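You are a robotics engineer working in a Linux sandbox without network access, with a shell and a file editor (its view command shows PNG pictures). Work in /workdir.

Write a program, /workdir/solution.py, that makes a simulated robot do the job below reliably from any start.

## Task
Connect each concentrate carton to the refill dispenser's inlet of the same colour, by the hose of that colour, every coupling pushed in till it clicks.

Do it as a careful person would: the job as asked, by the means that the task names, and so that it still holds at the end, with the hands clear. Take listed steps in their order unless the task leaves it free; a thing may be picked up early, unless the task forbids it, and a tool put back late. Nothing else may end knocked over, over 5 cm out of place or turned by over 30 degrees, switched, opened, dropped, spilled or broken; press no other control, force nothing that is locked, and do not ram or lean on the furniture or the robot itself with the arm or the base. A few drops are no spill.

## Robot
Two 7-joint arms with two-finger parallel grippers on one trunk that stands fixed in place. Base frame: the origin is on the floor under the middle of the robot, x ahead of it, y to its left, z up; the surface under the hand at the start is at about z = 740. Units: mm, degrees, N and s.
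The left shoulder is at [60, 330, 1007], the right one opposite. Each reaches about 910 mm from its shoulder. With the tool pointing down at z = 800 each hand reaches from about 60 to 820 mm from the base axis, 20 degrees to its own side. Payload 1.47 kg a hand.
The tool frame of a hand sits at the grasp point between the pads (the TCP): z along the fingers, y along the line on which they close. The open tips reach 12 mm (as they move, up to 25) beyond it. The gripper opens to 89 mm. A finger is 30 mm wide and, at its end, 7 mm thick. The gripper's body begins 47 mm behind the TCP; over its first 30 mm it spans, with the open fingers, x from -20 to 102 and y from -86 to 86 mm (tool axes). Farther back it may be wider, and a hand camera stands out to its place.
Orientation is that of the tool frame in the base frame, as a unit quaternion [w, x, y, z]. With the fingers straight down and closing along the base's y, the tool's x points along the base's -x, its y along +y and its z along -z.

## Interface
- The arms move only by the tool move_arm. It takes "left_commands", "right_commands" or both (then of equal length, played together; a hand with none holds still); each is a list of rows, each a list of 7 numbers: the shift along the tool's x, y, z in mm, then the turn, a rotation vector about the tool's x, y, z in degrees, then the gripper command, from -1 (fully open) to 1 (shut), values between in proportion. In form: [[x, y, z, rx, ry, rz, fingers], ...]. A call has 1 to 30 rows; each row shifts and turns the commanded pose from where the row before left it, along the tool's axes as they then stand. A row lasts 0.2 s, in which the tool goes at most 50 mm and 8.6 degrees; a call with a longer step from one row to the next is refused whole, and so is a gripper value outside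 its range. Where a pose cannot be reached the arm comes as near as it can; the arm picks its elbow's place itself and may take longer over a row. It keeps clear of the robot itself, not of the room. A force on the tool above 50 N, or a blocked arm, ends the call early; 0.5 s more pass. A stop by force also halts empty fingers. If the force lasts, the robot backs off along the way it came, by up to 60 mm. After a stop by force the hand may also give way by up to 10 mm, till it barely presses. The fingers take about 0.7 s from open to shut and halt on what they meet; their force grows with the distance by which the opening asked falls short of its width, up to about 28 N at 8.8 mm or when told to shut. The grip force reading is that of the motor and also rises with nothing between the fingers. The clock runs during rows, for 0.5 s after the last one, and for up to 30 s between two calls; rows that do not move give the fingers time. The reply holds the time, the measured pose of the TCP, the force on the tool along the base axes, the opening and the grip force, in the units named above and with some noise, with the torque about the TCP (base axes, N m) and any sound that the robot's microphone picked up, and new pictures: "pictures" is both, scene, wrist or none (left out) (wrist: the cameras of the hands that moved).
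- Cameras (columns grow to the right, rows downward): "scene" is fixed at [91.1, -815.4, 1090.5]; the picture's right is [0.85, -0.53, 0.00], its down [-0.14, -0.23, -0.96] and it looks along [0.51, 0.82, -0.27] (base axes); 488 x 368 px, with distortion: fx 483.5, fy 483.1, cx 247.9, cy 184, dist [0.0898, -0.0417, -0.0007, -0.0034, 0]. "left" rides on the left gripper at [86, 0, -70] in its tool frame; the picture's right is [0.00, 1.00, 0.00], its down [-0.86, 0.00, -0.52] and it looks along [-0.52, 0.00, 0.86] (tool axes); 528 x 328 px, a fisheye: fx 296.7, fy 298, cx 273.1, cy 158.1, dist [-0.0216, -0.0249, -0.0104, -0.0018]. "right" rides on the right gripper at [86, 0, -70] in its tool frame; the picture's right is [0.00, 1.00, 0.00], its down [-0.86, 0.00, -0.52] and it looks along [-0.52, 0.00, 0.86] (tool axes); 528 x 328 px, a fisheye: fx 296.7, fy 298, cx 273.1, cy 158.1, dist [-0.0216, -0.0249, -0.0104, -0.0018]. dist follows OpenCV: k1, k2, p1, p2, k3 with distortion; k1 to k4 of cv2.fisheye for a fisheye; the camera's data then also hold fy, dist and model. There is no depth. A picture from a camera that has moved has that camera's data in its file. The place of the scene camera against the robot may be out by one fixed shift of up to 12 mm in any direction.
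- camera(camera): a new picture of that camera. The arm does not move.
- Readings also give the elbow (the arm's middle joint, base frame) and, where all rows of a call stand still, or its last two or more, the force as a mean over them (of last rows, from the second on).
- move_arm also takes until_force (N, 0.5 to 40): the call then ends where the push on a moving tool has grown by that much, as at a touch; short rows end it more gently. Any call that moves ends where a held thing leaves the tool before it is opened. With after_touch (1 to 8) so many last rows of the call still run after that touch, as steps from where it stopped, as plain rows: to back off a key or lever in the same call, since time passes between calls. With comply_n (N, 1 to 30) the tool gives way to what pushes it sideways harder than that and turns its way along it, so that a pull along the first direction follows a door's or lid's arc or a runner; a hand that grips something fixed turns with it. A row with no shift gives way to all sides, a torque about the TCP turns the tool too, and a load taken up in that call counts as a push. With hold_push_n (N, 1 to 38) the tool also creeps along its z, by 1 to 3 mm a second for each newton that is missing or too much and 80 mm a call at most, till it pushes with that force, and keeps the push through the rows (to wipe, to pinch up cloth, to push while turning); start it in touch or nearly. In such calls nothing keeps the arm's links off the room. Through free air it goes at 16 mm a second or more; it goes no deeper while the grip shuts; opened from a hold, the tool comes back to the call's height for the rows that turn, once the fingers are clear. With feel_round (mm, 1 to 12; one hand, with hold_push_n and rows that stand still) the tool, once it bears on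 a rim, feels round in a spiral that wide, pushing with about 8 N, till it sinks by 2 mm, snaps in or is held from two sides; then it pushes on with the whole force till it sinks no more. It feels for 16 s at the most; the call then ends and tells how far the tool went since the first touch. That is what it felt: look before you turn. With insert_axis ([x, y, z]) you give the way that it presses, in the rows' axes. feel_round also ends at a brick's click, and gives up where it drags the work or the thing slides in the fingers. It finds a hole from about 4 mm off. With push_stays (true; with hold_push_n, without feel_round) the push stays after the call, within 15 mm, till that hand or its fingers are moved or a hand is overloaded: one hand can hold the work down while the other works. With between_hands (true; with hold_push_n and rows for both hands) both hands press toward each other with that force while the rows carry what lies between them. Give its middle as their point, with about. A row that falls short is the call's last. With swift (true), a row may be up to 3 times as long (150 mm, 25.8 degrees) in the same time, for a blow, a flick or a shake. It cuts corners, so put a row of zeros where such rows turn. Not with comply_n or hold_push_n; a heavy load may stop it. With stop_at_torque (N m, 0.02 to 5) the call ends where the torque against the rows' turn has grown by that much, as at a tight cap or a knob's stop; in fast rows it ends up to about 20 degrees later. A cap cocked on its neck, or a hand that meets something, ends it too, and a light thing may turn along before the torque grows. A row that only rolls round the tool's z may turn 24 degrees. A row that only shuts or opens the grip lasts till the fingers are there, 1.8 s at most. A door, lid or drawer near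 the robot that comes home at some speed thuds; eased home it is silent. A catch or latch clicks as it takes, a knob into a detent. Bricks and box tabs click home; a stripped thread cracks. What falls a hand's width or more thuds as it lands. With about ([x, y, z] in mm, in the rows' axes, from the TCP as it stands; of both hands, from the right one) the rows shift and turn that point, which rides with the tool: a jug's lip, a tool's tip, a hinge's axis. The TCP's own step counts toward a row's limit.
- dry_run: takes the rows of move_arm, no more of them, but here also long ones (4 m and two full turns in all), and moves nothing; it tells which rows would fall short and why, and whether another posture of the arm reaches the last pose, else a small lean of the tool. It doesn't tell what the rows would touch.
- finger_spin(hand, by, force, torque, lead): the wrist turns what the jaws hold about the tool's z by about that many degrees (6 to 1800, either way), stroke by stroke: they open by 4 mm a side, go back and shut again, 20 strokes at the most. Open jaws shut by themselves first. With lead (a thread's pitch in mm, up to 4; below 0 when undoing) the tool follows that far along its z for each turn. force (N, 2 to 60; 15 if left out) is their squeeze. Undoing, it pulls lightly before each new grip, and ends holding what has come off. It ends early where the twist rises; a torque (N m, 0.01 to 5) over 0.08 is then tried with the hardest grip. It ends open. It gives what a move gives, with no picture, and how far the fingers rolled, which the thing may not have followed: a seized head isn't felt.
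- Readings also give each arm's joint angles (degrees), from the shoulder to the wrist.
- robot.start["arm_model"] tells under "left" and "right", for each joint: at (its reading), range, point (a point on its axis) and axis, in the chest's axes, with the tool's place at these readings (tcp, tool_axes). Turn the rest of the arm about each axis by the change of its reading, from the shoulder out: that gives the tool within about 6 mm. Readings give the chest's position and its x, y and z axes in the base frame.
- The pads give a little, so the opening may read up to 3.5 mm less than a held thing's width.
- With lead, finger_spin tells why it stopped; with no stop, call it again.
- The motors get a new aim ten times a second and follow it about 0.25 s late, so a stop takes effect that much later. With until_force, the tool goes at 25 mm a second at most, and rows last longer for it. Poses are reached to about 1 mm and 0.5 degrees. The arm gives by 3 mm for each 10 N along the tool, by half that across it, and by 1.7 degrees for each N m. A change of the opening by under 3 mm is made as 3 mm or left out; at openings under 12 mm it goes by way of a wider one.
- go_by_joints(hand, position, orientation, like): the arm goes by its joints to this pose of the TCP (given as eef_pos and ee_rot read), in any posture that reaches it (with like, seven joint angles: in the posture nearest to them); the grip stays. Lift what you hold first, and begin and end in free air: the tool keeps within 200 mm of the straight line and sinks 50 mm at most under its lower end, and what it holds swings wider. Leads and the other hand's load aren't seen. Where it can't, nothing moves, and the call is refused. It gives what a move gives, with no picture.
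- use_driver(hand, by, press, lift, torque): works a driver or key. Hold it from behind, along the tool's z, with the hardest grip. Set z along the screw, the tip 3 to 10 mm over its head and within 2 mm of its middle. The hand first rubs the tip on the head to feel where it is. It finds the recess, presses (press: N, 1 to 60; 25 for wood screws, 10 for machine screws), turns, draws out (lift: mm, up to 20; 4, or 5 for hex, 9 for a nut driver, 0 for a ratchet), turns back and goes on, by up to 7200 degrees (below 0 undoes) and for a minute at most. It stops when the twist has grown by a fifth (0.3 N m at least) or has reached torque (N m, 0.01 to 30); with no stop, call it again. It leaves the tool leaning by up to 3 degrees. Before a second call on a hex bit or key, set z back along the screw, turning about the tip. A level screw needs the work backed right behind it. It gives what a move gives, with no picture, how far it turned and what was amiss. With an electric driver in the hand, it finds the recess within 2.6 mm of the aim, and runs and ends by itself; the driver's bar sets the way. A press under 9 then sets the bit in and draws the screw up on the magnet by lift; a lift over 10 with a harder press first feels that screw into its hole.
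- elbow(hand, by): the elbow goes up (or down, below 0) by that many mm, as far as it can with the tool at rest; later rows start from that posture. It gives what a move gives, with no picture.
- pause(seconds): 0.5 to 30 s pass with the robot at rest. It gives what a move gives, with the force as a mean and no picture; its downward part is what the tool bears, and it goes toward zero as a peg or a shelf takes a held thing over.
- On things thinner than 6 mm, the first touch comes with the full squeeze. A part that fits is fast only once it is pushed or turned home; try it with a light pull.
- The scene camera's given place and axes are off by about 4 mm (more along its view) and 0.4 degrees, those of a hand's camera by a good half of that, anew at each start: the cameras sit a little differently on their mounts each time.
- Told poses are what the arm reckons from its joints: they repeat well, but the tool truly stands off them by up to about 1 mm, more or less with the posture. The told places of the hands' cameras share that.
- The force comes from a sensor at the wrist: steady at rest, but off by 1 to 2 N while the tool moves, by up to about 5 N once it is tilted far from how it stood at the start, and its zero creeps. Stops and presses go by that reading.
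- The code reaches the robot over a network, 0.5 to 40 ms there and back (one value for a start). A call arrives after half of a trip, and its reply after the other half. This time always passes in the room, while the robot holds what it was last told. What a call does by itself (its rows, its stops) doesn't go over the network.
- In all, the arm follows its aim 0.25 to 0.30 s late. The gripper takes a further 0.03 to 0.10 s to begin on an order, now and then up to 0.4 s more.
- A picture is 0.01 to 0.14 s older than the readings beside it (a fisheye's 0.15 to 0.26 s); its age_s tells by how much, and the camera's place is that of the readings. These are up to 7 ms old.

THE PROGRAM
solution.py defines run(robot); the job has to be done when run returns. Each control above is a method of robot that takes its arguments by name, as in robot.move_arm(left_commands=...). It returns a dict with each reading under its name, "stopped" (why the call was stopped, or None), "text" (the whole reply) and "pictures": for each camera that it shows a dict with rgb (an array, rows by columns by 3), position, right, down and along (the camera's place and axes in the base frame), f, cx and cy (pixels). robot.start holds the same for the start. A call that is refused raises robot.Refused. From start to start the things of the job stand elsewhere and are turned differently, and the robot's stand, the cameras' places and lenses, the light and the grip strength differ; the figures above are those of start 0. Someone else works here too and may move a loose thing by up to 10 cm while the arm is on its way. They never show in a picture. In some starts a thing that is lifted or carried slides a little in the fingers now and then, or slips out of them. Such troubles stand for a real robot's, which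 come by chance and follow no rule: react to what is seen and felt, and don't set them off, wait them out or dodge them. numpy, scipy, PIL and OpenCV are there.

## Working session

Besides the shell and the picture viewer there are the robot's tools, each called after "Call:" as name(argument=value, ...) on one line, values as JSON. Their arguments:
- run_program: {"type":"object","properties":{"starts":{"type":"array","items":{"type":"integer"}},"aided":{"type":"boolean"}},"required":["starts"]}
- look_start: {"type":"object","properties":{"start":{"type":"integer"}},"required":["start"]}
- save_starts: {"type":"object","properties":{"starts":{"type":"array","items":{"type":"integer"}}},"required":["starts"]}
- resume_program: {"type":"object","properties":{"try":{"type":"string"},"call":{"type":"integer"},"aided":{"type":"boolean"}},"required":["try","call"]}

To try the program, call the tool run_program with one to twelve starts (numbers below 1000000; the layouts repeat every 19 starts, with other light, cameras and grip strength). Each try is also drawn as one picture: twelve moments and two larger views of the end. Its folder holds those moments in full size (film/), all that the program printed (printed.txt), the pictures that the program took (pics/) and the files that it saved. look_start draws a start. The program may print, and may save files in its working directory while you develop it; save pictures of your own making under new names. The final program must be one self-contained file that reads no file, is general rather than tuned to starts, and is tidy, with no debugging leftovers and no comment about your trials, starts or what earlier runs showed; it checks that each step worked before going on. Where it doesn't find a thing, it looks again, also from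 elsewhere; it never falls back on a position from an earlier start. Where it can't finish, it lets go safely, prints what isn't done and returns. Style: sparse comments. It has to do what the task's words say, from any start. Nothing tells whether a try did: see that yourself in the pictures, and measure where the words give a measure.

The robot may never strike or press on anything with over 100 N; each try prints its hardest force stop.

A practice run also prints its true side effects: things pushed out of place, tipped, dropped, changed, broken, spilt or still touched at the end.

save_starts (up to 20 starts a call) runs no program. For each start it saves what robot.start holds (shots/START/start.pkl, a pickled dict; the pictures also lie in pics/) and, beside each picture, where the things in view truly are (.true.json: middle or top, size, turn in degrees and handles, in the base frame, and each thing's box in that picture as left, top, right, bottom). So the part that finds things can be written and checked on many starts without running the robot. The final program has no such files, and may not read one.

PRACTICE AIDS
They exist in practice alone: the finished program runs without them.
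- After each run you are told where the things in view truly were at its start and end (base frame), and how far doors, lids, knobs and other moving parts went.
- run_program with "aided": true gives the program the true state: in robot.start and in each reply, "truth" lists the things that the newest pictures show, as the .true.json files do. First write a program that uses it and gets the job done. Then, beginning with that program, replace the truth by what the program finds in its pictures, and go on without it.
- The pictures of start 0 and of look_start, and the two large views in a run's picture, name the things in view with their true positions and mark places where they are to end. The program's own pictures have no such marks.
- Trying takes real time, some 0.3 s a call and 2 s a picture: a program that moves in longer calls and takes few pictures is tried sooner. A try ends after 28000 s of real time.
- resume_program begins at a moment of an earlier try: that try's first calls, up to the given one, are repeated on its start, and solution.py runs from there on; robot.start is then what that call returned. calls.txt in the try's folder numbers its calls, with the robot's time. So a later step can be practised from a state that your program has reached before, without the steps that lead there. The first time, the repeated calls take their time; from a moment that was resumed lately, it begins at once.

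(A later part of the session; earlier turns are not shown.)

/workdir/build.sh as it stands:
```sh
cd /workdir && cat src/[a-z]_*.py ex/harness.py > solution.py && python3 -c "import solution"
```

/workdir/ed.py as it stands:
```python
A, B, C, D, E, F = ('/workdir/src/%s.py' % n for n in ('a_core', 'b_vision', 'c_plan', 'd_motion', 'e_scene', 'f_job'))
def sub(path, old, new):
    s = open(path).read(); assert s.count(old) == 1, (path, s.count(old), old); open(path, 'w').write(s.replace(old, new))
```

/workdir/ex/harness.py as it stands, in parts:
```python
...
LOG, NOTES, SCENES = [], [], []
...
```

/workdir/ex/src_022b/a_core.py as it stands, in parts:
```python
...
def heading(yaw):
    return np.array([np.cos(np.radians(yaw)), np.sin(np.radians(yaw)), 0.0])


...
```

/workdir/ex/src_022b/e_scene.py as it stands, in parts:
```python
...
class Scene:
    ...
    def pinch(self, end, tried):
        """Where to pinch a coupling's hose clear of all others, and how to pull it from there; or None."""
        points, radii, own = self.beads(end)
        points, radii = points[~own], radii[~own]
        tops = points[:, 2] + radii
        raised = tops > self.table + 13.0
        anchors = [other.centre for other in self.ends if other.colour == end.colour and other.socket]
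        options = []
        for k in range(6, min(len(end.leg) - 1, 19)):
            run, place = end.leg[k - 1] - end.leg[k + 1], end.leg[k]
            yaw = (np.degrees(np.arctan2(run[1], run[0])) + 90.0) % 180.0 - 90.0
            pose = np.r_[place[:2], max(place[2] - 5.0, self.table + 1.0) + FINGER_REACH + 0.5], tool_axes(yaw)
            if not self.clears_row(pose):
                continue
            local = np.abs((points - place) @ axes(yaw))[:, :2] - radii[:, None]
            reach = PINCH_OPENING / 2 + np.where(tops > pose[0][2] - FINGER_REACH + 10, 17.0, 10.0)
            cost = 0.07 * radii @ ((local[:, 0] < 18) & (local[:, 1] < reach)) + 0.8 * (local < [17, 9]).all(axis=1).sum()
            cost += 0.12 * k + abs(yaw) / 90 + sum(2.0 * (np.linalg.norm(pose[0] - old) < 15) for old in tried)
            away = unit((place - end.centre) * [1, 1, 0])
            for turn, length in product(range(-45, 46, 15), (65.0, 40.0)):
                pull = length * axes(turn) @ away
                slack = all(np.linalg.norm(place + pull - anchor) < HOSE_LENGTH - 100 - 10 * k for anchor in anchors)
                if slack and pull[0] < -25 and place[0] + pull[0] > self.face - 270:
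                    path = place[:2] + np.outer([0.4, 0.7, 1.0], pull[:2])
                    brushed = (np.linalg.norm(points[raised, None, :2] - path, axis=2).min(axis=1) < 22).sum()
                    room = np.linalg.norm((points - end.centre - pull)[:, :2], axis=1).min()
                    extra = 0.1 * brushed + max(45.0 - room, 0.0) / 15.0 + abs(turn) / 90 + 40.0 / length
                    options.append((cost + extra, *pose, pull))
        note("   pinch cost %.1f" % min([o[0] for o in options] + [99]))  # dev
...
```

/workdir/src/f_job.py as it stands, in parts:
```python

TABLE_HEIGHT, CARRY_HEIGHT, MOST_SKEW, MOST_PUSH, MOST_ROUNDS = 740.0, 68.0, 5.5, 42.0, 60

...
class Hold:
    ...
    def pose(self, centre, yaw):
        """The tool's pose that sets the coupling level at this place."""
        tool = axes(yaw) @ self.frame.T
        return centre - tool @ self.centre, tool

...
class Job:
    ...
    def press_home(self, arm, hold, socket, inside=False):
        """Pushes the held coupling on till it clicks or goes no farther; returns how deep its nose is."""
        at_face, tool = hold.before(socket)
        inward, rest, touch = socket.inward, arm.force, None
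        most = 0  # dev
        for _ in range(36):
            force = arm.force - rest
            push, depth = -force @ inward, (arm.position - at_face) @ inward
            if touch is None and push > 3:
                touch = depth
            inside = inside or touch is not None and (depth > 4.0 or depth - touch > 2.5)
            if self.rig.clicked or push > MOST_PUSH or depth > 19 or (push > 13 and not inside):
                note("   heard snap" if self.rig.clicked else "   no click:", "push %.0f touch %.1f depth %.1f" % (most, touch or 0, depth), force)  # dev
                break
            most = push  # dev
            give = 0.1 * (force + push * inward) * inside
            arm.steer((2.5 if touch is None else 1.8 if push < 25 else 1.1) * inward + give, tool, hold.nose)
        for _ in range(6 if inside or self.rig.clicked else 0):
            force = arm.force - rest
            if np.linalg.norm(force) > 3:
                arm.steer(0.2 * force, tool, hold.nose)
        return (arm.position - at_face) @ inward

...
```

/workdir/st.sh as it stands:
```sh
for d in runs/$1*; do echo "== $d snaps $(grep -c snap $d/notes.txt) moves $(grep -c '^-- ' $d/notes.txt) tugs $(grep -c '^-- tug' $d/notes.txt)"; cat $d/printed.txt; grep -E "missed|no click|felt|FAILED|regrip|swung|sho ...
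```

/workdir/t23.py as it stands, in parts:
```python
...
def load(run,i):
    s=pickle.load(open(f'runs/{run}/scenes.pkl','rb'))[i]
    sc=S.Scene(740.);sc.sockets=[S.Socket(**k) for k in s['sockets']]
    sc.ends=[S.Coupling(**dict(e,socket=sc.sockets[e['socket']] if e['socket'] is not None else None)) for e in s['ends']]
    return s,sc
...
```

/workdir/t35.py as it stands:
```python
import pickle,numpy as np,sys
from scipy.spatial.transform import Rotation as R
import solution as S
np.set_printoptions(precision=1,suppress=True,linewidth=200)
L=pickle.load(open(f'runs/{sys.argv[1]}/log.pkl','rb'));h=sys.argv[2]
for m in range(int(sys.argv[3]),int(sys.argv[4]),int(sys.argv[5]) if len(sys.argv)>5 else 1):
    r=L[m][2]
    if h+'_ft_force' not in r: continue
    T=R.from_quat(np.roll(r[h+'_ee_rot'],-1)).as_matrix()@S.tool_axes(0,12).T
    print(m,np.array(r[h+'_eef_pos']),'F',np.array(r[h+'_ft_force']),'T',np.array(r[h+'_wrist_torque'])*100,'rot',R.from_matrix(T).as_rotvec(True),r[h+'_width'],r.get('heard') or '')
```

```bash
cd /workdir; cat > e6.py <<'EOF'
from ed import *
sub(F, "TABLE_HEIGHT, CARRY_HEIGHT, MOST_SKEW, MOST_PUSH, MOST_ROUNDS = 740.0, 68.0, 5.5, 42.0, 60", "TABLE_HEIGHT, CARRY_HEIGHT, MOST_SKEW, MOST_ROUNDS = 740.0, 68.0, 5.5, 60\nMISS_PUSH, HOME_PUSH, MOST_PUSH = 13.0, 24.0, 42.0  # the hardest push outside the hole, after the click, and before it")
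sub(F, """            inside = inside or touch is not None and (depth > 4.0 or depth - touch > 2.5)
            if self.rig.clicked or push > MOST_PUSH or depth > 19 or (push > 13 and not inside):
""", """            inside = inside or self.rig.clicked or touch is not None and (depth > 4.0 or depth - touch > 2.5)
            if depth > 19 or push > (HOME_PUSH if self.rig.clicked else MOST_PUSH if inside else MISS_PUSH):
""")
sub(F, "range(6 if inside or self.rig.clicked else 0)", "range(6 if inside else 0)")
sub(F, "Pushes the held coupling on till it clicks or goes no farther; returns how deep its nose is.", "Pushes the held coupling on till it has clicked home or goes no farther; returns how deep its nose is.")
EOF
python e6.py; sh build.sh; grep -E "^-- |^plan|pinch|FAILED|tug held|entry|stop" runs/024_start125/notes.txt | cut -c1-175 | grep -v "changed by" | head -90
```

```text
plan 15.3 pi1>103 gr2~-349 ye2~-199 bl2~26 ye1>-134 pu1>283 bl2>-95 pi2>25 bl1>196 gr1>-56 ye2>-305 gr2>-215 pu2>-14 | pi1/pu1 pi1/pu2 pi2/pu1 pi2/pu2 | pu1:0.9
-- 17 left pink [604.3  45.7 751. ] -18 plug [635. 103. 780.]
   entry 0.0 0.0 0.0 0.0
plan 14.9 gr2~-349 pu2~26 ye2~-199 ye1>-134 pi2>25 bl2~-18 pu1>283 bl2>-95 bl1>196 gr1>-56 ye2>-305 gr2>-215 pu2>-14 | pi1/pu1 pi2/pu1 pi2/pu2 | pu1:2.0
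-- 77 right green [ 584.2 -323.2  748.7] 25 park [ 552.  -349.9  749. ]
   entry 0.0 0.0 0.0 0.0
plan 13.8 pu2~26 ye2~-199 ye1>-134 pi2>25 bl2~-18 pu1>283 bl2>-95 bl1>196 gr1>-56 ye2>-305 gr2>-215 pu2>-14 | pi1/pu1 pi2/pu1 pi2/pu2 | pu1:2.5
-- 104 left purple [525.3  71.7 751.8] 23 park [552.   26.6 749. ]
   entry 0.0 0.0 0.0 0.0
plan 12.6 ye2~-199 ye1>-134 pi2>25 bl2~-18 pu1>283 bl2>-95 bl1>196 gr1>-56 ye2>-305 gr2>-215 pu2>-14 | pi1/pu1 pi2/pu2 | pu1:3.2
-- 132 right yellow [ 585.6 -177.3  751.5] 11 park [ 552.  -199.3  749. ]
   entry 0.0 0.0 0.0 0.0
plan 10.3 ye1>-134 pi2>25 bl2>-95 bl1~-93 pu1>283 bl1>196 pu2>-14 gr1>-56 ye2>-305 gr2>-215 | pi1/pu1 pi2/pu2 | pu1:2.9
-- 161 right yellow [ 563.1 -102.8  751. ] 7 plug [ 635. -134.  780.]
   entry 0.0 0.0 0.0 0.0
plan 9.8 pi2>25 bl2>-95 bl1~-93 pu1>283 bl1>196 pu2>-14 gr1>-56 ye2>-305 gr2>-215 | pi1/pu1 pi2/pu2 | pu1:3.0
-- 215 left pink [597.1 -40.2 750.4] -19 plug [638.  25. 780.]
   entry 0.0 0.0 0.0 0.0
plan 17.2 bl1~327 gr1>-56 pu2>-14 bl2~71 ye2>-305 pu1>283 bl1>196 gr2>-215 bl2>-95 | pi1/pu1 pi2/pu2 | pu1:3.6 pu2:3.6
-- 278 left blue [504.4 294.3 749.9] -26 park [552.  327.8 749. ]
   entry 0.0 0.0 0.0 0.0
plan 16.1 gr1>-56 pu2>-14 bl2~71 pu1>283 ye2>-305 bl1~192 gr2>-215 bl2>-95 bl1>196 | pi1/pu1 pi2/pu1 pi2/pu2 | pu1:3.6 pu2:3.6
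-- 306 right green [ 542.5 -255.8  749.5] 13 plug [635. -56. 780.]
   entry 0.0 0.0 0.0 0.0
plan 19.2 gr2>-215 pu2>-14 bl2~71 pu1>283 ye2>-305 bl1~192 bl2>-95 bl1>196 | pi1/pu1 pi2/pu2 gr1/ye1 gr1/ye2 gr2/ye1 gr2/ye2 | pu1:3.6 pu2:3.6
-- 361 right green [ 553.7 -312.   747.4] -46 plug [ 635. -215.  780.]
   entry 0.0 0.0 0.0 0.0
   pinch cost 15.1
-- tug 435 right yellow [ 621.4 -234.8  750.7] [ 583.2 -223.1  766.5] [-57.4 -30.5   0. ]
   pinch 0.0
   pinch cost 14.7
-- tug 449 right yellow [ 619.7 -233.6  750.1] [ 581.2 -223.4  766.7] [-56.2 -32.7   0. ]
   pinch 0.0
plan 18.9 bl2~71 pu2>-14 pu1>283 ye2>-305 bl1~192 bl2>-95 bl1>196 | pi1/pu1 pi2/pu1 pi2/pu2 gr1/ye1 gr2/ye2 | pu1:3.6 pu2:3.6 ye2:3.6
-- 464 left blue [477.  208.1 749.9] -34 park [553.4  71.8 749. ]
   entry 0.0 0.0 0.0 0.0
plan 20.3 bl1~342 pu2>-14 pu1>283 bl1>196 ye2>-305 bl2>-95 | pi1/pu1 pi1/bl2 pi2/pu1 pi2/pu2 bl2/pu1 gr1/ye1 gr2/ye2 | pu1:3.6 pu2:3.6 ye2:3.6
-- 491 left blue [544.  298.1 750.5] 37 park [553.4 342.9 749. ]
   entry 0.0 0.0 0.0 0.0
plan 19.8 bl2>-95 ye2>-305 pu2>-14 pu1>283 bl1>196 | pi1/pu1 pi2/pu2 bl2/pu1 gr1/ye1 gr2/ye2 | pu1:3.6 pu2:3.6 ye2:3.6
-- 519 right blue [552.8  81.  751.6] -36 plug [635. -95. 780.]
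   entry 0.0 0.0 0.0 0.0
plan 20.3 bl1>196 pu2>-14 pu1>283 ye2>-305 | pi1/pu1 pi2/pu2 bl1/pu1 bl1/pu2 bl2/pu2 gr1/ye1 gr2/ye2 | pu1:3.1 pu2:3.6 ye2:3.6
-- 574 left blue [546.1 216.4 751.2] 48 plug [638. 196. 780.]
   entry 0.0 0.0 0.0 0.0
plan 24.1 pu2>-14 pu1>283 ye2>-305 | pi1/pu1 pi2/pu2 bl1/pu1 bl2/pu2 gr1/ye1 gr1/ye2 gr2/ye2 | pu1:3.6 pu2:3.6 ye2:3.6
   pinch cost 3.7
-- tug 627 left purple [549.5  27.  753.9] [431.7   7.3 766.5] [-52.9  37.7   0. ]
   pinch 5.6
plan 17.1 pu2>-14 pu1>283 ye2>-305 | pi1/pu1 pi2/pu2 bl1/pu1 bl1/pu2 bl2/pu2 gr1/ye1 gr2/ye2 | pu1:3.6 pu2:0.9 ye2:3.6
-- 645 right purple [500.6  57.8 750.4] 3 plug [635. -14. 780.]
   entry 1.7 10.0 0.0 0.0
plan 10.1 pu1>283 ye2>-305 | pi2/pu2 bl1/pu1 gr1/ye1 gr2/ye1 gr2/ye2 | pu1:3.6 ye2:3.6
   pinch cost 8.6
-- tug 708 left purple [561.7 183.7 748.8] [465.1 132.9 766.5] [-62.1  19.3   0. ]
   pinch 0.0
plan 10.1 pu1>283 ye2>-305 | pi2/pu2 bl1/pu1 gr1/ye1 gr1/ye2 gr2/ye2 | pu1:3.6 ye2:3.6
-- 723 left purple [563.6 184.4 748.2] 33 plug [635. 283. 780.]
   entry 10.2 0.0 0.0 0.0
FAILED carry
plan 12.1 pu1>284 ye2>-305 | pi2/pu2 bl1/pu1 bl2/pu2 gr1/ye1 gr1/ye2 gr2/ye2 | pu1:3.6 ye2:3.6
   pinch cost 8.3
-- tug 755 left purple [576.5 201.  750.6] [476.6 156.7 767.6] [-64.6   6.9   0. ]
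   pinch 4.5
plan 4.9 pu1>284 ye2>-305 | pi2/pu2 bl2/pu2 gr1/ye1 gr2/ye2 | ye2:3.6
-- 773 left purple [529.4 256.  750.7] 54 plug [636.7 284.7 780. ]
   entry 0.0 0.0 0.0 0.0
plan 6.3 ye2>-305 | gr1/ye1 gr2/ye2 | ye2:3.6
   pinch cost 13.8
-- tug 825 right yellow [ 621.  -234.1  749.6] [ 464.8 -205.3  766.5] [-32.9 -22.7   0. ]
   pinch 0.0
plan 6.2 ye2>-305 | gr1/ye1 gr2/ye1 | ye2:3.6
   pinch cost 6.5
-- tug 840 right yellow [ 620.4 -234.2  749.7] [ 561.4 -223.8  766.5] [-53.2 -37.3   0. ]
   pinch 0.0
plan 6.1 ye2>-305 | gr1/ye1 gr2/ye1 | ye2:3.6
   pinch cost 6.6
-- tug 858 right yellow [ 620.  -234.7  749.9] [ 492.1 -213.2  766.5] [-60.9 -22.7   0. ]
   pinch 0.0
plan 6.0 ye2>-305 | gr1/ye1 gr2/ye1 | ye2:3.6
   pinch cost 7.6
-- tug 873 right yellow [ 619.7 -235.4  750. ] [ 560.5 -225.8  766.5] [-60.7 -23.1   0. ]
   pinch 5.3
plan 0.1 ye2>-305 | gr1/ye1 gr2/ye1 | 
-- 892 right yellow [ 584.5 -279.4  749.6] -27 plug [ 626. -305.  780.]
   entry 0.0 0.0 0.0 0.0
```

```bash
cd /workdir; cat t30.py; cat sv.py | head -30; grep -n "^survey" runs/024_start125/notes.txt | cut -c1-20 | tr '\n' ' '
```

```text
from t23 import *
import re
tiles=[]
for a in sys.argv[1:]:
    run,i=a.split(':');i=int(i);s,sc=load(run,i);Z=3.5
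    L=open(f'runs/{run}/notes.txt').read().split('\nsurvey')[i+1]
    l=[x for x in L.split('\n') if x.startswith('-- tug')][0];m=np.array([float(x) for x in re.findall(r'-?\d+\.\d*',l)]);c,p,pull=m[:3],m[3:6],m[6:9]
    im=cv2.resize(s['im'],None,fx=Z,fy=Z,interpolation=cv2.INTER_CUBIC);x0,y0=s['corner']
    px=lambda p:(int(round(((y0-p[1])/1.6+.5)*Z)),int(round(((x0-p[0])/1.6+.5)*Z)))
    e=min(sc.ends,key=lambda e:np.linalg.norm(e.centre-c))
    for o in sc.ends:
        for q in o.leg: cv2.circle(im,px(q),1,(255,255,255) if o is e else (0,0,0),-1)
    cv2.circle(im,px(p),5,(255,0,0),1);cv2.arrowedLine(im,px(p),px(p+pull),(255,0,0),1)
    k=np.argmin(np.linalg.norm(e.leg[:,:2]-p[:2],axis=1));print(a,k,(e.leg[:20,2]-740).round().astype(int),re.findall(r'pinch \d\S*',L))
    u,v=px(p);im=np.pad(im,((200,200),(200,200),(0,0)));tiles.append(im[v+20:v+340,u+40:u+360])
while len(tiles)%4: tiles.append(tiles[0]*0)
cv2.imwrite('v/s.png',np.vstack([np.hstack(tiles[k:k+4]) for k in range(0,len(tiles),4)])[...,::-1])
"""usage: sv.py run first last [step] -> v/s.png : survey mosaics"""
import sys, pickle, cv2, numpy as np
run = sys.argv[1]
S = pickle.load(open(f'runs/{run}/scenes.pkl', 'rb'))
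idx = [int(a) for a in sys.argv[2].split(',')] if len(sys.argv) == 3 else list(range(int(sys.argv[2]), min(len(S), int(sys.argv[3]) + 1)))
C = dict(pink=(255, 120, 190), purple=(200, 80, 255), blue=(60, 140, 255), green=(0, 220, 0), yellow=(255, 230, 0))
tiles = []
for i in idx:
    s = S[i]; im = s['im'].copy(); x0, y0 = s['corner']
    px = lambda p: (int(round((y0 - p[1]) / 1.6)), int(round((x0 - p[0]) / 1.6)))
    for e in s['ends']:
        if e['socket'] is None:
            d = np.array([np.cos(np.radians(e['yaw'])), np.sin(np.radians(e['yaw'])), 0])
            cv2.line(im, px(e['centre']), px(e['centre'] + 30 * d), (255, 255, 255), 1)
    for k in s['sockets']:
        cv2.circle(im, px(k['centre']), 3, C[k['colour']], -1 if k['filled'] else 1)
    im = im[:205]
    cv2.putText(im, f"{i} c{s['call']}", (4, 198), 0, 0.45, (255, 255, 0), 1)
    tiles.append(im)
cols = 3 if len(tiles) > 4 else 2
while len(tiles) % cols: tiles.append(tiles[0] * 0)
out = np.vstack([np.hstack(tiles[k:k + cols]) for k in range(0, len(tiles), cols)])
if cols == 2: out = cv2.resize(out, None, fx=1.5, fy=1.5, interpolation=cv2.INTER_CUBIC)
cv2.imwrite('v/s.png', out[..., ::-1]); print(len(S), out.shape)
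2:survey 16 pi(67,-3 11:survey 75 pi(67,- 17:survey 103 pi(67, 23:survey 131 pi(49, 29:survey 160 pi(50, 38:survey 214 pi(49, 47:survey 276 pu(143 53:survey 305 pu(143 62:survey 360 pu(144 73:survey 434 pu(144 78:survey 448 pu(144 83:survey 463 pu(145 89:survey 490 pu(144 95:survey 518 pu(145 104:survey 573 pu(14 113:survey 626 pu(14 118:survey 644 pu(14 127:survey 707 pu(87 133:survey 722 pu(85 144:survey 754 pu(72 149:survey 772 pu(11 158:survey 824 ye(27 164:survey 839 ye(28 172:survey 857 ye(28 178:survey 872 ye(29 184:survey 891 ye(64 195:survey 953  
```

```bash
cd /workdir; python t30.py 024_start125:9 024_start125:10 024_start125:17 024_start125:19 024_start125:21 024_start125:22 024_start125:23 024_start125:24; python t35.py 024_start125 right 826 838;  python t35.py 024_start125 right 841 853
```

```text
024_start125:9 6 [12 11 11 10  9  9  5  5  3  3  3  3  3  3  3  5  3  3  3  3] ['pinch 0.0']
024_start125:10 6 [12 11 10  9  8  6  6  3  3  3  3  7  7  5  5  5  3  3  3  3] ['pinch 0.0']
024_start125:17 13 [9 9 9 9 9 7 7 5 5 5 5 5 5 5 5 5 5 5 5 5] ['pinch 0.0']
024_start125:19 13 [12 11 11 10  9  7  7  7  7  7  7  5  7  7  7  7  7  5  5  5] ['pinch 4.5']
024_start125:21 18 [11 10 10  9  9  9  9  3  3  3  3  3  3  5  3  3  3  3  3  3] ['pinch 0.0']
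024_start125:22 8 [11 10 10  9  9  5  5  5  5  5  3  3  3  3  3  3  3  3  3  3] ['pinch 0.0']
024_start125:23 15 [12 11 10  9  8  8  8  4  4  4  4  4  4  3  3  3  3  3  3  3] ['pinch 0.0']
024_start125:24 8 [11 10 10 10  9  5  5  5  3  3  3  3  3  3  3  3  3  3  3  3] ['pinch 5.3']
826 [ 465.5 -205.2  792.8] F [ 0.2 -0.1  0.2] T [ 3.  3. -1.] rot [ 0.6 11.5 -8.3] 18.5 
827 [ 464.6 -205.3  771.1] F [ 1.3 -0.2  1.6] T [ 3. -3. -2.] rot [ 1.  11.8 -7.7] 18.5 
828 [ 464.4 -205.1  771.1] F [0.8 0.3 0.7] T [ 0. -1. -1.] rot [ 0.7 12.1 -7.8] 0.0 
829 [ 464.4 -205.2  771.3] F [ 0.1 -0.4  0.7] T [ 1.  0. -2.] rot [ 0.7 12.1 -7.8] 26.0 
830 [ 464.  -205.3  878.1] F [-0.1 -0.1 -0.1] T [ 2. -1. -2.] rot [ 0.7 12.1 -7.7] 26.0 
831 [ 464.2 -205.4  878.1] F [-0.1 -0.2 -0.1] T [ 3. -1. -1.] rot [ 0.7 12.2 -7.8] 88.8 
832 [ 444.  -205.8  950.8] F [ 0.2 -0.2  0. ] T [ 4.  2. -2.] rot [ 0.8 12.1 -7.8] 88.8 
833 [ 380.6 -419.4 1029.3] F [ 0.  -0.1  0.2] T [ 1.  1. -1.] rot [ 0.8 12.2 -7.8] 88.8 
834 [ 438.2 -280.7  990.2] F [-0.5  0.2 -0.2] T [-2. -5. -1.] rot [ 0.1 26.   0. ] 88.8 
835 [ 548.7 -264.6  989.7] F [-0.5  0.2  0.1] T [-3. -6.  0.] rot [ 0.3 19.9  0.2] 88.8 
836 [549.5 -95.4 989.2] F [-0.1  0.2 -0.1] T [-2. -1. -1.] rot [-0.3 20.  -0.2] 88.8 
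837 [439.  -80.6 990.3] F [-0.4  0.2 -0.3] T [-3. -4. -1.] rot [-0.2 25.8 -0.1] 88.8 
841 [ 561.6 -223.4  792.8] F [ 1.1 -0.5  1.5] T [ 8. -3. -3.] rot [ 0.5 12.1 -7.3] 17.6 
842 [ 563.1 -223.3  780.2] F [ 0.2 -0.3  4.1] T [ 6. -6. -2.] rot [ 1.  11.5 -7.4] 17.6 
843 [ 561.4 -223.1  778.1] F [-0.4  0.   0.7] T [ 2.  4. -1.] rot [ 0.8 12.  -7.4] 0.0 
844 [ 561.5 -223.5  778.4] F [ 0.1 -1.8  1.1] T [ 2.  0. -5.] rot [ 0.8 12.  -7.4] 25.5 
845 [ 560.7 -223.3  785.6] F [-2.1 -0.5 -0.2] T [-4.  6.  2.] rot [ 0.8 12.1 -7.4] 25.5 
846 [ 561.  -223.7  785.1] F [-2.4 -0.2 -0.3] T [-6.  9.  3.] rot [ 0.8 12.2 -7.3] 25.5 
847 [ 546.9 -226.3  785.7] F [0.3 0.  0.1] T [-4.  2. -1.] rot [ 0.8 12.  -7.3] 26.0 
848 [ 547.5 -226.4  880.7] F [ 0.2 -0.1  0.3] T [ 1.  5. -1.] rot [ 0.8 12.  -7.3] 26.0 
849 [ 547.5 -226.3  880.6] F [0.2 0.  0.3] T [ 0.  5. -1.] rot [ 0.8 12.  -7.3] 88.8 
850 [ 527.  -227.1  949.5] F [-0.2 -0.2  0. ] T [ 4. -2. -1.] rot [ 0.8 12.  -7.3] 88.8 
851 [ 381.4 -418.9 1030.8] F [0.  0.  0.3] T [1. 1. 0.] rot [ 0.9 12.  -7.3] 88.8 
852 [ 438.6 -281.2  989.4] F [-0.4  0.5 -0.1] T [-7. -5.  1.] rot [ 0.1 26.1  0.1] 88.8 
```

View /workdir/v/s.png

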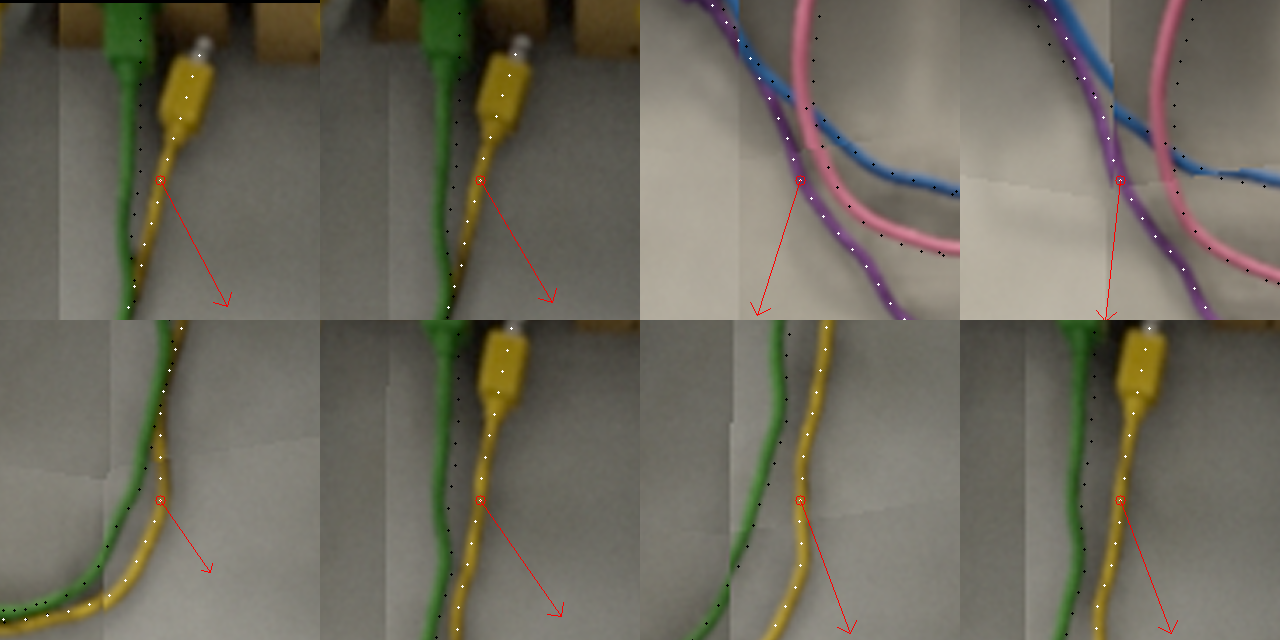

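```bash
cd /workdir; cat > e7.py <<'EOF'
from ed import *
sub(E, """        for k in range(6, min(len(end.leg) - 1, 19)):
            run, place = end.leg[k - 1] - end.leg[k + 1], end.leg[k]
            yaw = (np.degrees(np.arctan2(run[1], run[0])) + 90.0) % 180.0 - 90.0
""", """        for k, aside in product(range(6, min(len(end.leg) - 1, 19)), (0.0, -4.0, 4.0)):
            run = end.leg[k - 1] - end.leg[k + 1]
            yaw = (np.degrees(np.arctan2(run[1], run[0])) + 90.0) % 180.0 - 90.0
            place = end.leg[k] + aside * heading(yaw + 90.0)
""")
sub(E, """            cost = 0.07 * radii @ ((local[:, 0] < 18) & (local[:, 1] < reach)) + 0.8 * (local < [17, 9]).all(axis=1).sum()
            cost += 0.12 * k + abs(yaw) / 90 + sum(2.0 * (np.linalg.norm(pose[0] - old) < 15) for old in tried)
""", """            cost = 0.07 * radii @ ((local[:, 0] < 18) & (local[:, 1] < reach))
            cost += 0.8 * (local[:, 0] < 17) @ np.clip((15.0 - local[:, 1]) / 8.0, 0, 1)
            cost += 0.12 * k + abs(yaw) / 90 + abs(aside) / 10
            cost += sum(2.0 * (np.linalg.norm(pose[0] - old) < 15) for old in tried)
""")
EOF
python e7.py; sh build.sh; cat > t36.py <<'EOF'
from t23 import *
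import re,time
for i in (9,10,17,19,21,22,23,24):
    run='024_start125';s,sc=load(run,i)
    L=open(f'runs/{run}/notes.txt').read().split('\nsurvey')[i+1]
    l=[x for x in L.split('\n') if x.startswith('-- tug')][0];m=np.array([float(x) for x in re.findall(r'-?\d+\.\d*',l)]);c,p,pull=m[:3],m[3:6],m[6:9]
    e=min(sc.ends,key=lambda e:np.linalg.norm(e.centre-c));t=time.time()
    q=sc.pinch(e,());print(i,p,q[0].round(1),'off',np.linalg.norm(e.leg[:,:2]-q[0][:2],axis=1).min().round(1),q[2].round(),S.NOTES[-1],'%.2f'%(time.time()-t))
EOF
python t36.py
```

```text
9 [ 583.2 -223.1  766.5] [ 582.3 -227.   766.5] off 4.0 [-62. -21.   0.]    pinch cost 11.5 0.13
10 [ 581.2 -223.4  766.7] [ 580.3 -227.3  766.7] off 4.0 [-61. -23.   0.]    pinch cost 8.9 0.11
17 [465.1 132.9 766.5] [463.4 136.5 766.5] off 4.0 [-65.   5.   0.]    pinch cost 8.2 0.09
19 [476.6 156.7 767.6] [484.7 164.1 767.6] off 4.0 [-60.  25.   0.]    pinch cost 6.8 0.10
21 [ 464.8 -205.3  766.5] [ 581.5 -227.   769.1] off 4.0 [-61. -22.   0.]    pinch cost 11.4 0.13
22 [ 561.4 -223.8  766.5] [ 580.4 -230.3  766.5] off 4.0 [-59. -27.   0.]    pinch cost 6.7 0.13
23 [ 492.1 -213.2  766.5] [ 472.2 -217.4  766.5] off 4.0 [-60. -26.   0.]    pinch cost 5.5 0.13
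24 [ 560.5 -225.8  766.5] [ 579.9 -232.1  766.5] off 4.0 [-59. -28.   0.]    pinch cost 5.7 0.14
```

Call:
run_program(starts=[126,127,129,131,132])

```text
start 126: the program ran to its end; ended at 1543 s after 833 calls; force stops 0; side effects: none; picture: runs/025_start126/film.png
truly, at the start (base frame, mm): purple hose middle [465.0, 103.0, 744.0]; purple hose coupling middle [606.0, 109.0, 749.0], turned -104.0 degrees; purple hose coupling middle [587.0, 31.0, 749.0], turned -104.0 degrees; blue hose middle [353.0, 185.0, 744.0]; blue hose coupling middle [488.0, 177.0, 749.0], turned -111.0 degrees; blue hose coupling middle [475.0, 113.0, 750.0], turned -106.0 degrees; pink hose middle [446.0, -19.0, 744.0]; pink hose coupling middle [587.0, -36.0, 749.0], turned -113.0 degrees; pink hose coupling middle [555.0, -109.0, 749.0], turned -113.0 degrees; green hose middle [404.0, -387.0, 744.0]; green hose coupling middle [545.0, -401.0, 749.0], turned -79.0 degrees; green hose coupling middle [531.0, -323.0, 749.0], turned -79.0 degrees; yellow hose middle [443.0, -168.0, 744.0]; yellow hose coupling middle [564.0, -241.0, 749.0], turned -105.0 degrees; yellow hose coupling middle [585.0, -164.0, 749.0], turned -105.0 degrees; whitener carton middle [733.0, -265.0, 790.0], turned -90.0 degrees
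truly, at the end (base frame, mm): purple hose middle [523.0, 87.0, 764.0]; purple hose coupling middle [639.0, 235.0, 780.0], turned -89.0 degrees; purple hose coupling middle [639.0, -64.0, 780.0], turned -92.0 degrees; blue hose middle [521.0, 7.0, 762.0]; blue hose coupling middle [639.0, 145.0, 780.0], turned -89.0 degrees; blue hose coupling middle [639.0, -144.0, 780.0], turned -92.0 degrees; pink hose middle [518.0, 34.0, 765.0]; pink hose coupling middle [639.0, 57.0, 780.0], turned -91.0 degrees; pink hose coupling middle [639.0, -25.0, 780.0], turned -90.0 degrees; green hose middle [507.0, -183.0, 758.0]; green hose coupling middle [640.0, -265.0, 780.0], turned -90.0 degrees; green hose coupling middle [639.0, -105.0, 780.0], turned -90.0 degrees; yellow hose middle [507.0, -268.0, 760.0]; yellow hose coupling middle [639.0, -355.0, 780.0], turned -90.0 degrees; yellow hose coupling middle [639.0, -185.0, 780.0], turned -89.0 degrees; sweeper wheel middle [640.0, 582.0, 770.0], turned -90.0 degrees

start 127: the program ran to its end; ended at 1778 s after 958 calls; force stops 0; side effects: none; picture: runs/025_start127/film.png
truly, at the start (base frame, mm): purple hose middle [294.0, 124.0, 746.0]; purple hose coupling middle [434.0, 121.0, 749.0], turned -108.0 degrees; purple hose coupling middle [411.0, 41.0, 749.0], turned -110.0 degrees; blue hose middle [362.0, 288.0, 744.0]; blue hose coupling middle [470.0, 378.0, 749.0], turned -66.0 degrees; blue hose coupling middle [502.0, 305.0, 749.0], turned -66.0 degrees; pink hose middle [361.0, 42.0, 744.0]; pink hose coupling middle [497.0, 78.0, 749.0], turned -92.0 degrees; pink hose coupling middle [495.0, -2.0, 749.0], turned -92.0 degrees; green hose middle [267.0, -189.0, 744.0];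 green hose coupling middle [391.0, -257.0, 749.0], turned -103.0 degrees; green hose coupling middle [408.0, -179.0, 749.0], turned -103.0 degrees; yellow hose middle [343.0, -83.0, 744.0]; yellow hose coupling middle [479.0, -121.0, 749.0], turned -89.0 degrees; yellow hose coupling middle [478.0, -41.0, 749.0], turned -89.0 degrees; floor cleaner carton middle [632.0, 245.0, 790.0], turned -90.0 degrees
truly, at the end (base frame, mm): purple hose middle [423.0, 184.0, 785.0]; purple hose coupling middle [539.0, 335.0, 780.0], turned -89.0 degrees; purple hose coupling middle [539.0, 35.0, 780.0], turned -90.0 degrees; blue hose middle [421.0, 110.0, 781.0]; blue hose coupling middle [539.0, 245.0, 780.0], turned -89.0 degrees; blue hose coupling middle [539.0, -44.0, 780.0], turned -92.0 degrees; pink hose middle [426.0, 137.0, 767.0]; pink hose coupling middle [539.0, 155.0, 780.0], turned -90.0 degrees; pink hose coupling middle [539.0, 75.0, 779.0], turned -90.0 degrees; green hose middle [406.0, -84.0, 765.0]; green hose coupling middle [539.0, -165.0, 780.0], turned -90.0 degrees; green hose coupling middle [539.0, -5.0, 780.0], turned -90.0 degrees; yellow hose middle [407.0, -166.0, 759.0]; yellow hose coupling middle [538.0, -259.0, 780.0], turned -93.0 degrees; yellow hose coupling middle [539.0, -85.0, 780.0], turned -89.0 degrees; bleach carton middle [633.0, 335.0, 790.0], turned -90.0 degrees

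start 129: the program ran to its end; ended at 1856 s after 937 calls; force stops 0; side effects: none; picture: runs/025_start129/film.png
truly, at the start (base frame, mm): purple hose middle [329.0, 139.0, 774.0]; purple hose coupling middle [421.0, 245.0, 751.0], turned -41.0 degrees; purple hose coupling middle [463.0, 155.0, 752.0], turned 8.0 degrees; blue hose middle [347.0, 406.0, 744.0]; blue hose coupling middle [488.0, 414.0, 749.0], turned -103.0 degrees; blue hose coupling middle [469.0, 336.0, 749.0], turned -103.0 degrees; pink hose middle [365.0, 60.0, 744.0]; pink hose coupling middle [508.0, 58.0, 749.0], turned -105.0 degrees; pink hose coupling middle [482.0, -16.0, 749.0], turned -106.0 degrees; green hose middle [311.0, -177.0, 744.0]; green hose coupling middle [397.0, -288.0, 749.0], turned -126.0 degrees; green hose coupling middle [442.0, -229.0, 749.0], turned -129.0 degrees; yellow hose middle [357.0, -117.0, 748.0]; yellow hose coupling middle [477.0, -55.0, 749.0], turned -49.0 degrees; yellow hose coupling middle [462.0, -37.0, 749.0], turned -69.0 degrees; hand wash carton middle [632.0, 155.0, 790.0], turned -90.0 degrees
truly, at the end (base frame, mm): purple hose middle [424.0, 184.0, 768.0]; purple hose coupling middle [539.0, 35.0, 780.0], turned 89.0 degrees; purple hose coupling middle [539.0, 338.0, 780.0], turned 92.0 degrees; blue hose middle [460.0, 94.0, 775.0]; blue hose coupling middle [539.0, 245.0, 780.0], turned -88.0 degrees; blue hose coupling middle [539.0, -45.0, 780.0], turned -91.0 degrees; pink hose middle [406.0, 110.0, 758.0]; pink hose coupling middle [539.0, 155.0, 780.0], turned -90.0 degrees; pink hose coupling middle [539.0, 75.0, 780.0], turned -90.0 degrees; green hose middle [407.0, -87.0, 758.0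]; green hose coupling middle [539.0, -165.0, 780.0], turned -90.0 degrees; green hose coupling middle [539.0, -5.0, 780.0], turned -89.0 degrees; yellow hose middle [407.0, -171.0, 761.0]; yellow hose coupling middle [538.0, -262.0, 780.0], turned -93.0 degrees; yellow hose coupling middle [539.0, -85.0, 780.0], turned -89.0 degrees; bleach carton middle [633.0, 339.0, 790.0], turned -90.0 degrees

start 131: the program ran to its end; ended at 1848 s after 978 calls; force stops 0; side effects: none; picture: runs/025_start131/film.png
truly, at the start (base frame, mm): purple hose middle [413.0, 197.0, 744.0]; purple hose coupling middle [552.0, 148.0, 749.0], turned -126.0 degrees; purple hose coupling middle [492.0, 85.0, 750.0], turned -126.0 degrees; blue hose middle [429.0, 230.0, 749.0]; blue hose coupling middle [549.0, 296.0, 749.0], turned -79.0 degrees; blue hose coupling middle [568.0, 238.0, 750.0], turned -71.0 degrees; pink hose middle [458.0, 58.0, 744.0]; pink hose coupling middle [592.0, 97.0, 749.0], turned -93.0 degrees; pink hose coupling middle [595.0, 16.0, 749.0], turned -91.0 degrees; green hose middle [437.0, -222.0, 745.0]; green hose coupling middle [505.0, -348.0, 749.0], turned -137.0 degrees; green hose coupling middle [558.0, -290.0, 750.0], turned -137.0 degrees; yellow hose middle [451.0, -228.0, 748.0]; yellow hose coupling middle [586.0, -180.0, 749.0], turned -55.0 degrees; yellow hose coupling middle [530.0, -110.0, 750.0], turned -48.0 degrees; hand wash carton middle [732.0, 105.0, 790.0], turned -90.0 degrees
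truly, at the end (base frame, mm): purple hose middle [525.0, 140.0, 763.0]; purple hose coupling middle [639.0, 294.0, 780.0], turned -89.0 degrees; purple hose coupling middle [639.0, -14.0, 780.0], turned -91.0 degrees; blue hose middle [521.0, 52.0, 765.0]; blue hose coupling middle [639.0, 195.0, 780.0], turned -89.0 degrees; blue hose coupling middle [639.0, -94.0, 780.0], turned -92.0 degrees; pink hose middle [506.0, 56.0, 758.0]; pink hose coupling middle [639.0, 106.0, 780.0], turned -90.0 degrees; pink hose coupling middle [639.0, 25.0, 780.0], turned -90.0 degrees; green hose middle [597.0, -141.0, 801.0]; green hose coupling middle [639.0, -215.0, 780.0], turned -90.0 degrees; green hose coupling middle [639.0, -55.0, 780.0], turned -88.0 degrees; yellow hose middle [505.0, -221.0, 759.0]; yellow hose coupling middle [639.0, -305.0, 780.0], turned -90.0 degrees; yellow hose coupling middle [633.0, -135.0, 780.0], turned -90.0 degrees; sweeper wheel middle [641.0, 632.0, 770.0], turned -90.0 degrees
Not done: 1 of the yellow hose's two couplings not clicked in.

start 132: the program ran to its end; ended at 1568 s after 881 calls; force stops 0; side effects: none; picture: runs/025_start132/film.png
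truly, at the start (base frame, mm): purple hose middle [397.0, 100.0, 744.0]; purple hose coupling middle [515.0, 181.0, 749.0], turned -71.0 degrees; purple hose coupling middle [541.0, 88.0, 749.0], turned -78.0 degrees; blue hose middle [389.0, 260.0, 744.0]; blue hose coupling middle [505.0, 340.0, 749.0], turned -72.0 degrees; blue hose coupling middle [530.0, 264.0, 749.0], turned -72.0 degrees; pink hose middle [359.0, -32.0, 745.0]; pink hose coupling middle [497.0, -6.0, 749.0], turned -93.0 degrees; pink hose coupling middle [487.0, -37.0, 749.0], turned -76.0 degrees; green hose middle [387.0, -271.0, 744.0]; green hose coupling middle [511.0, -338.0, 749.0], turned -102.0 degrees; green hose coupling middle [528.0, -260.0, 749.0], turned -102.0 degrees; yellow hose middle [392.0, -123.0, 745.0]; yellow hose coupling middle [534.0, -182.0, 749.0], turned -100.0 degrees; yellow hose coupling middle [519.0, -91.0, 749.0], turned -98.0 degrees; hand wash carton middle [682.0, 105.0, 790.0], turned -90.0 degrees
truly, at the end (base frame, mm): purple hose middle [473.0, 134.0, 759.0]; purple hose coupling middle [587.0, 289.0, 780.0], turned -85.0 degrees; purple hose coupling middle [589.0, -14.0, 780.0], turned -92.0 degrees; blue hose middle [471.0, 52.0, 761.0]; blue hose coupling middle [589.0, 195.0, 780.0], turned -89.0 degrees; blue hose coupling middle [589.0, -94.0, 780.0], turned -92.0 degrees; pink hose middle [456.0, 68.0, 759.0]; pink hose coupling middle [589.0, 105.0, 780.0], turned -90.0 degrees; pink hose coupling middle [589.0, 25.0, 780.0], turned -90.0 degrees; green hose middle [457.0, -137.0, 762.0]; green hose coupling middle [589.0, -215.0, 780.0], turned -90.0 degrees; green hose coupling middle [589.0, -55.0, 780.0], turned -89.0 degrees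; yellow hose middle [458.0, -214.0, 759.0]; yellow hose coupling middle [589.0, -305.0, 780.0], turned -90.0 degrees; yellow hose coupling middle [589.0, -135.0, 780.0], turned -90.0 degrees; sweeper wheel middle [590.0, 632.0, 770.0], turned -90.0 degrees
```

```bash
cd /workdir; sh st.sh 025; grep -B12 -A8 -m1 "regrip" runs/025_start131/notes.txt | cut -c1-170
```

```text
== runs/025_start126 snaps 10 moves 16 tugs 0
   probe back 11.9 [-0.5 -0.3  0.2]
   no click: push 12 touch 0.4 depth 1.5 [-16.1   2.    4.4]
   missed by [ 0.  -0.9 -7. ] [-15.5   1.7   3.5]
   no click: push 13 touch 2.4 depth 2.2 [-17.1   4.1   8.4]
   missed by [ 0.   0.1 -1.3] [-17.    4.2   8.2]
   no click: push 39 touch 4.5 depth 8.5 [-42.5   1.8   5. ]
   regrip 18.0
== runs/025_start127 snaps 10 moves 17 tugs 0
   no click: push 39 touch 1.3 depth 20.4 [-38.1   0.4   1.1]
   regrip 18.0
   probe back -0.7 [-0.5  0.5 -0.2]
   no click: push 12 touch 0.8 depth 0.4 [-15.4  -1.9   5.2]
   missed by [ 0.  -4.4 -5.8] [-12.6  -2.1   5.7]
   no click: push 12 touch 0.4 depth 0.3 [-14.7  -1.6   5.4]
   missed by [0.  5.5 9. ] [-14.8  -1.4   5.3]
   no click: push 11 touch 0.6 depth 0.3 [-14.1  -1.9   4.2]
   missed by [0.  3.7 1.9] [-15.   -1.4   4.8]
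   no click: push 13 touch 0.8 depth 0.4 [-15.5  -1.1   5.1]
   missed by [ 0.  -2.8 -6. ] [-13.2  -1.4   5.5]
   felt [ 7.5 -0.4 -0.3] None
   no click: push 11 touch -0.6 depth -0.5 [-15.6  -3.1   7.2]
   missed by [ 0.  -0.6 -1.9] [-14.4  -2.7   5. ]
   seat doubtful yellow [ 547.3 -255.9  779.1] 0.2033322099596262 0.19273183
   seat moved yellow [ 547.3 -255.9  779.1] [ 538.  -259.1  779.1] -2.000747660175591
== runs/025_start129 snaps 10 moves 20 tugs 1
   regrip 17.9
   seat doubtful yellow [ 548.1 -257.4  780.3] 0.1929210303351283 0.20134366
   seat doubtful yellow [ 548.1 -257.4  780.3] 0.18989841267466545 0.21644808
   seat doubtful yellow [ 548.1 -257.4  780.3] 0.18355621304363012 0.23016489
   seat doubtful yellow [ 548.1 -257.4  780.3] 0.18968026246875525 0.19998583
== runs/025_start131 snaps 9 moves 18 tugs 1
Not done: 1 of the yellow hose's two couplings not clicked in.
   no click: push 41 touch 6.1 depth 17.0 [-42.4  -3.3   6.2]
   regrip 18.2
   no click: push 41 touch 5.2 depth 17.2 [-42.2  -1.9   4.5]
   regrip 18.2
   no click: push 41 touch 3.1 depth 17.2 [-42.3  -2.4   4.7]
   regrip 18.5
   no click: push 38 touch 4.0 depth 21.1 [-35.6   0.   -0. ]
   hooked [-0.8  0.6  1.2]
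   no click: push 10 touch -1.6 depth 0.5 [-15.7  -2.8   5.9]
   missed by [ 0.   3.8 -3. ] [-13.7  -3.    6.6]
   hooked [-0.7 -0.2  1.4]
== runs/025_start132 snaps 10 moves 15 tugs 0
   probe back -1.2 [-0.6  0.4 -0.1]
   no click: push 12 touch 0.7 depth 1.1 [-16.1  -4.7   7.3]
   missed by [0.  6.7 2.8] [-7.6 -2.8  5.4]
   no click: push 13 touch 0.4 depth 0.3 [-15.4  -2.8   4. ]
   missed by [ 0.  -4.4  0.4] [-13.1  -3.3   3.8]
   no click: push 11 touch 0.5 depth 0.3 [-13.8  -2.5   4.2]
   missed by [-0.  -1.7 -2.8] [-13.7  -2.6   3.8]
   regrip 18.0
   no click: push 12 touch 0.4 depth 0.3 [-14.3  -2.1   5.7]
   missed by [ 0.   1.1 -2.9] [-14.1  -2.1   5.5]
   coupling [441.9  88.2 755.9] ypr [-75.3   6.3  -7.9] 0.99
   entry 1.5 -40.0 0.0 0.0
   carried [ 0.2 -0.  -0.4]
survey 513 pi(54,31,0)2/1.0/30 pi(90,133,0)8/1.0/30 pu(53,83,1)-26/1.0/30 bl(105,6,0)-42/1.0/30 ye(85,-65,0)49/0.8/30
plan 6.6 ye1>-134 bl2>-95 pi2>25 pu2>-14 pi1>106 | pu2/pi1 bl1/pu2 bl2/pi1 bl2/pi2 gr1/ye1 gr2/ye1 | pi1:0.5 bl2:0.8 ye1:0.9
-- 514 right yellow [563.3 -65.6 749.8] 49 plug [ 635. -134.  780.]
   socket yellow [ 647. -134.  780.] (([ 648.3, -135. ,  780.3]), (0.1), 1.0)
   coupling [565.1 -65.5 749.8] ypr [48.5  4.4  5.1] 0.77
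   entry 1.6 -20.0 0.0 0.0
   carried [-0.9  1.5  0. ]
   in hand [-0.1  0.   0.6] -1.5 0.0
   no click: push 41 touch 6.1 depth 17.0 [-42.4  -3.3   6.2]
   regrip 18.2
   no click: push 41 touch 5.2 depth 17.2 [-42.2  -1.9   4.5]
   regrip 18.2
   no click: push 41 touch 3.1 depth 17.2 [-42.3  -2.4   4.7]
   regrip 18.5
   no click: push 38 touch 4.0 depth 21.1 [-35.6   0.   -0. ]
   stop 701 ('right', ([ 629.8, -134.9,  804.8]), ([-1.3,  0.1,  0.2])) stopped in row 3 (right hand): the force on the tool changed by as muc
   hooked [-0.8  0.6  1.2]
survey 713 pi(54,31,1)2/1.0/30 pi(90,133,0)8/1.0/30 pu(52,83,1)-26/1.0/30 bl(105,6,0)-43/1.0/30
```

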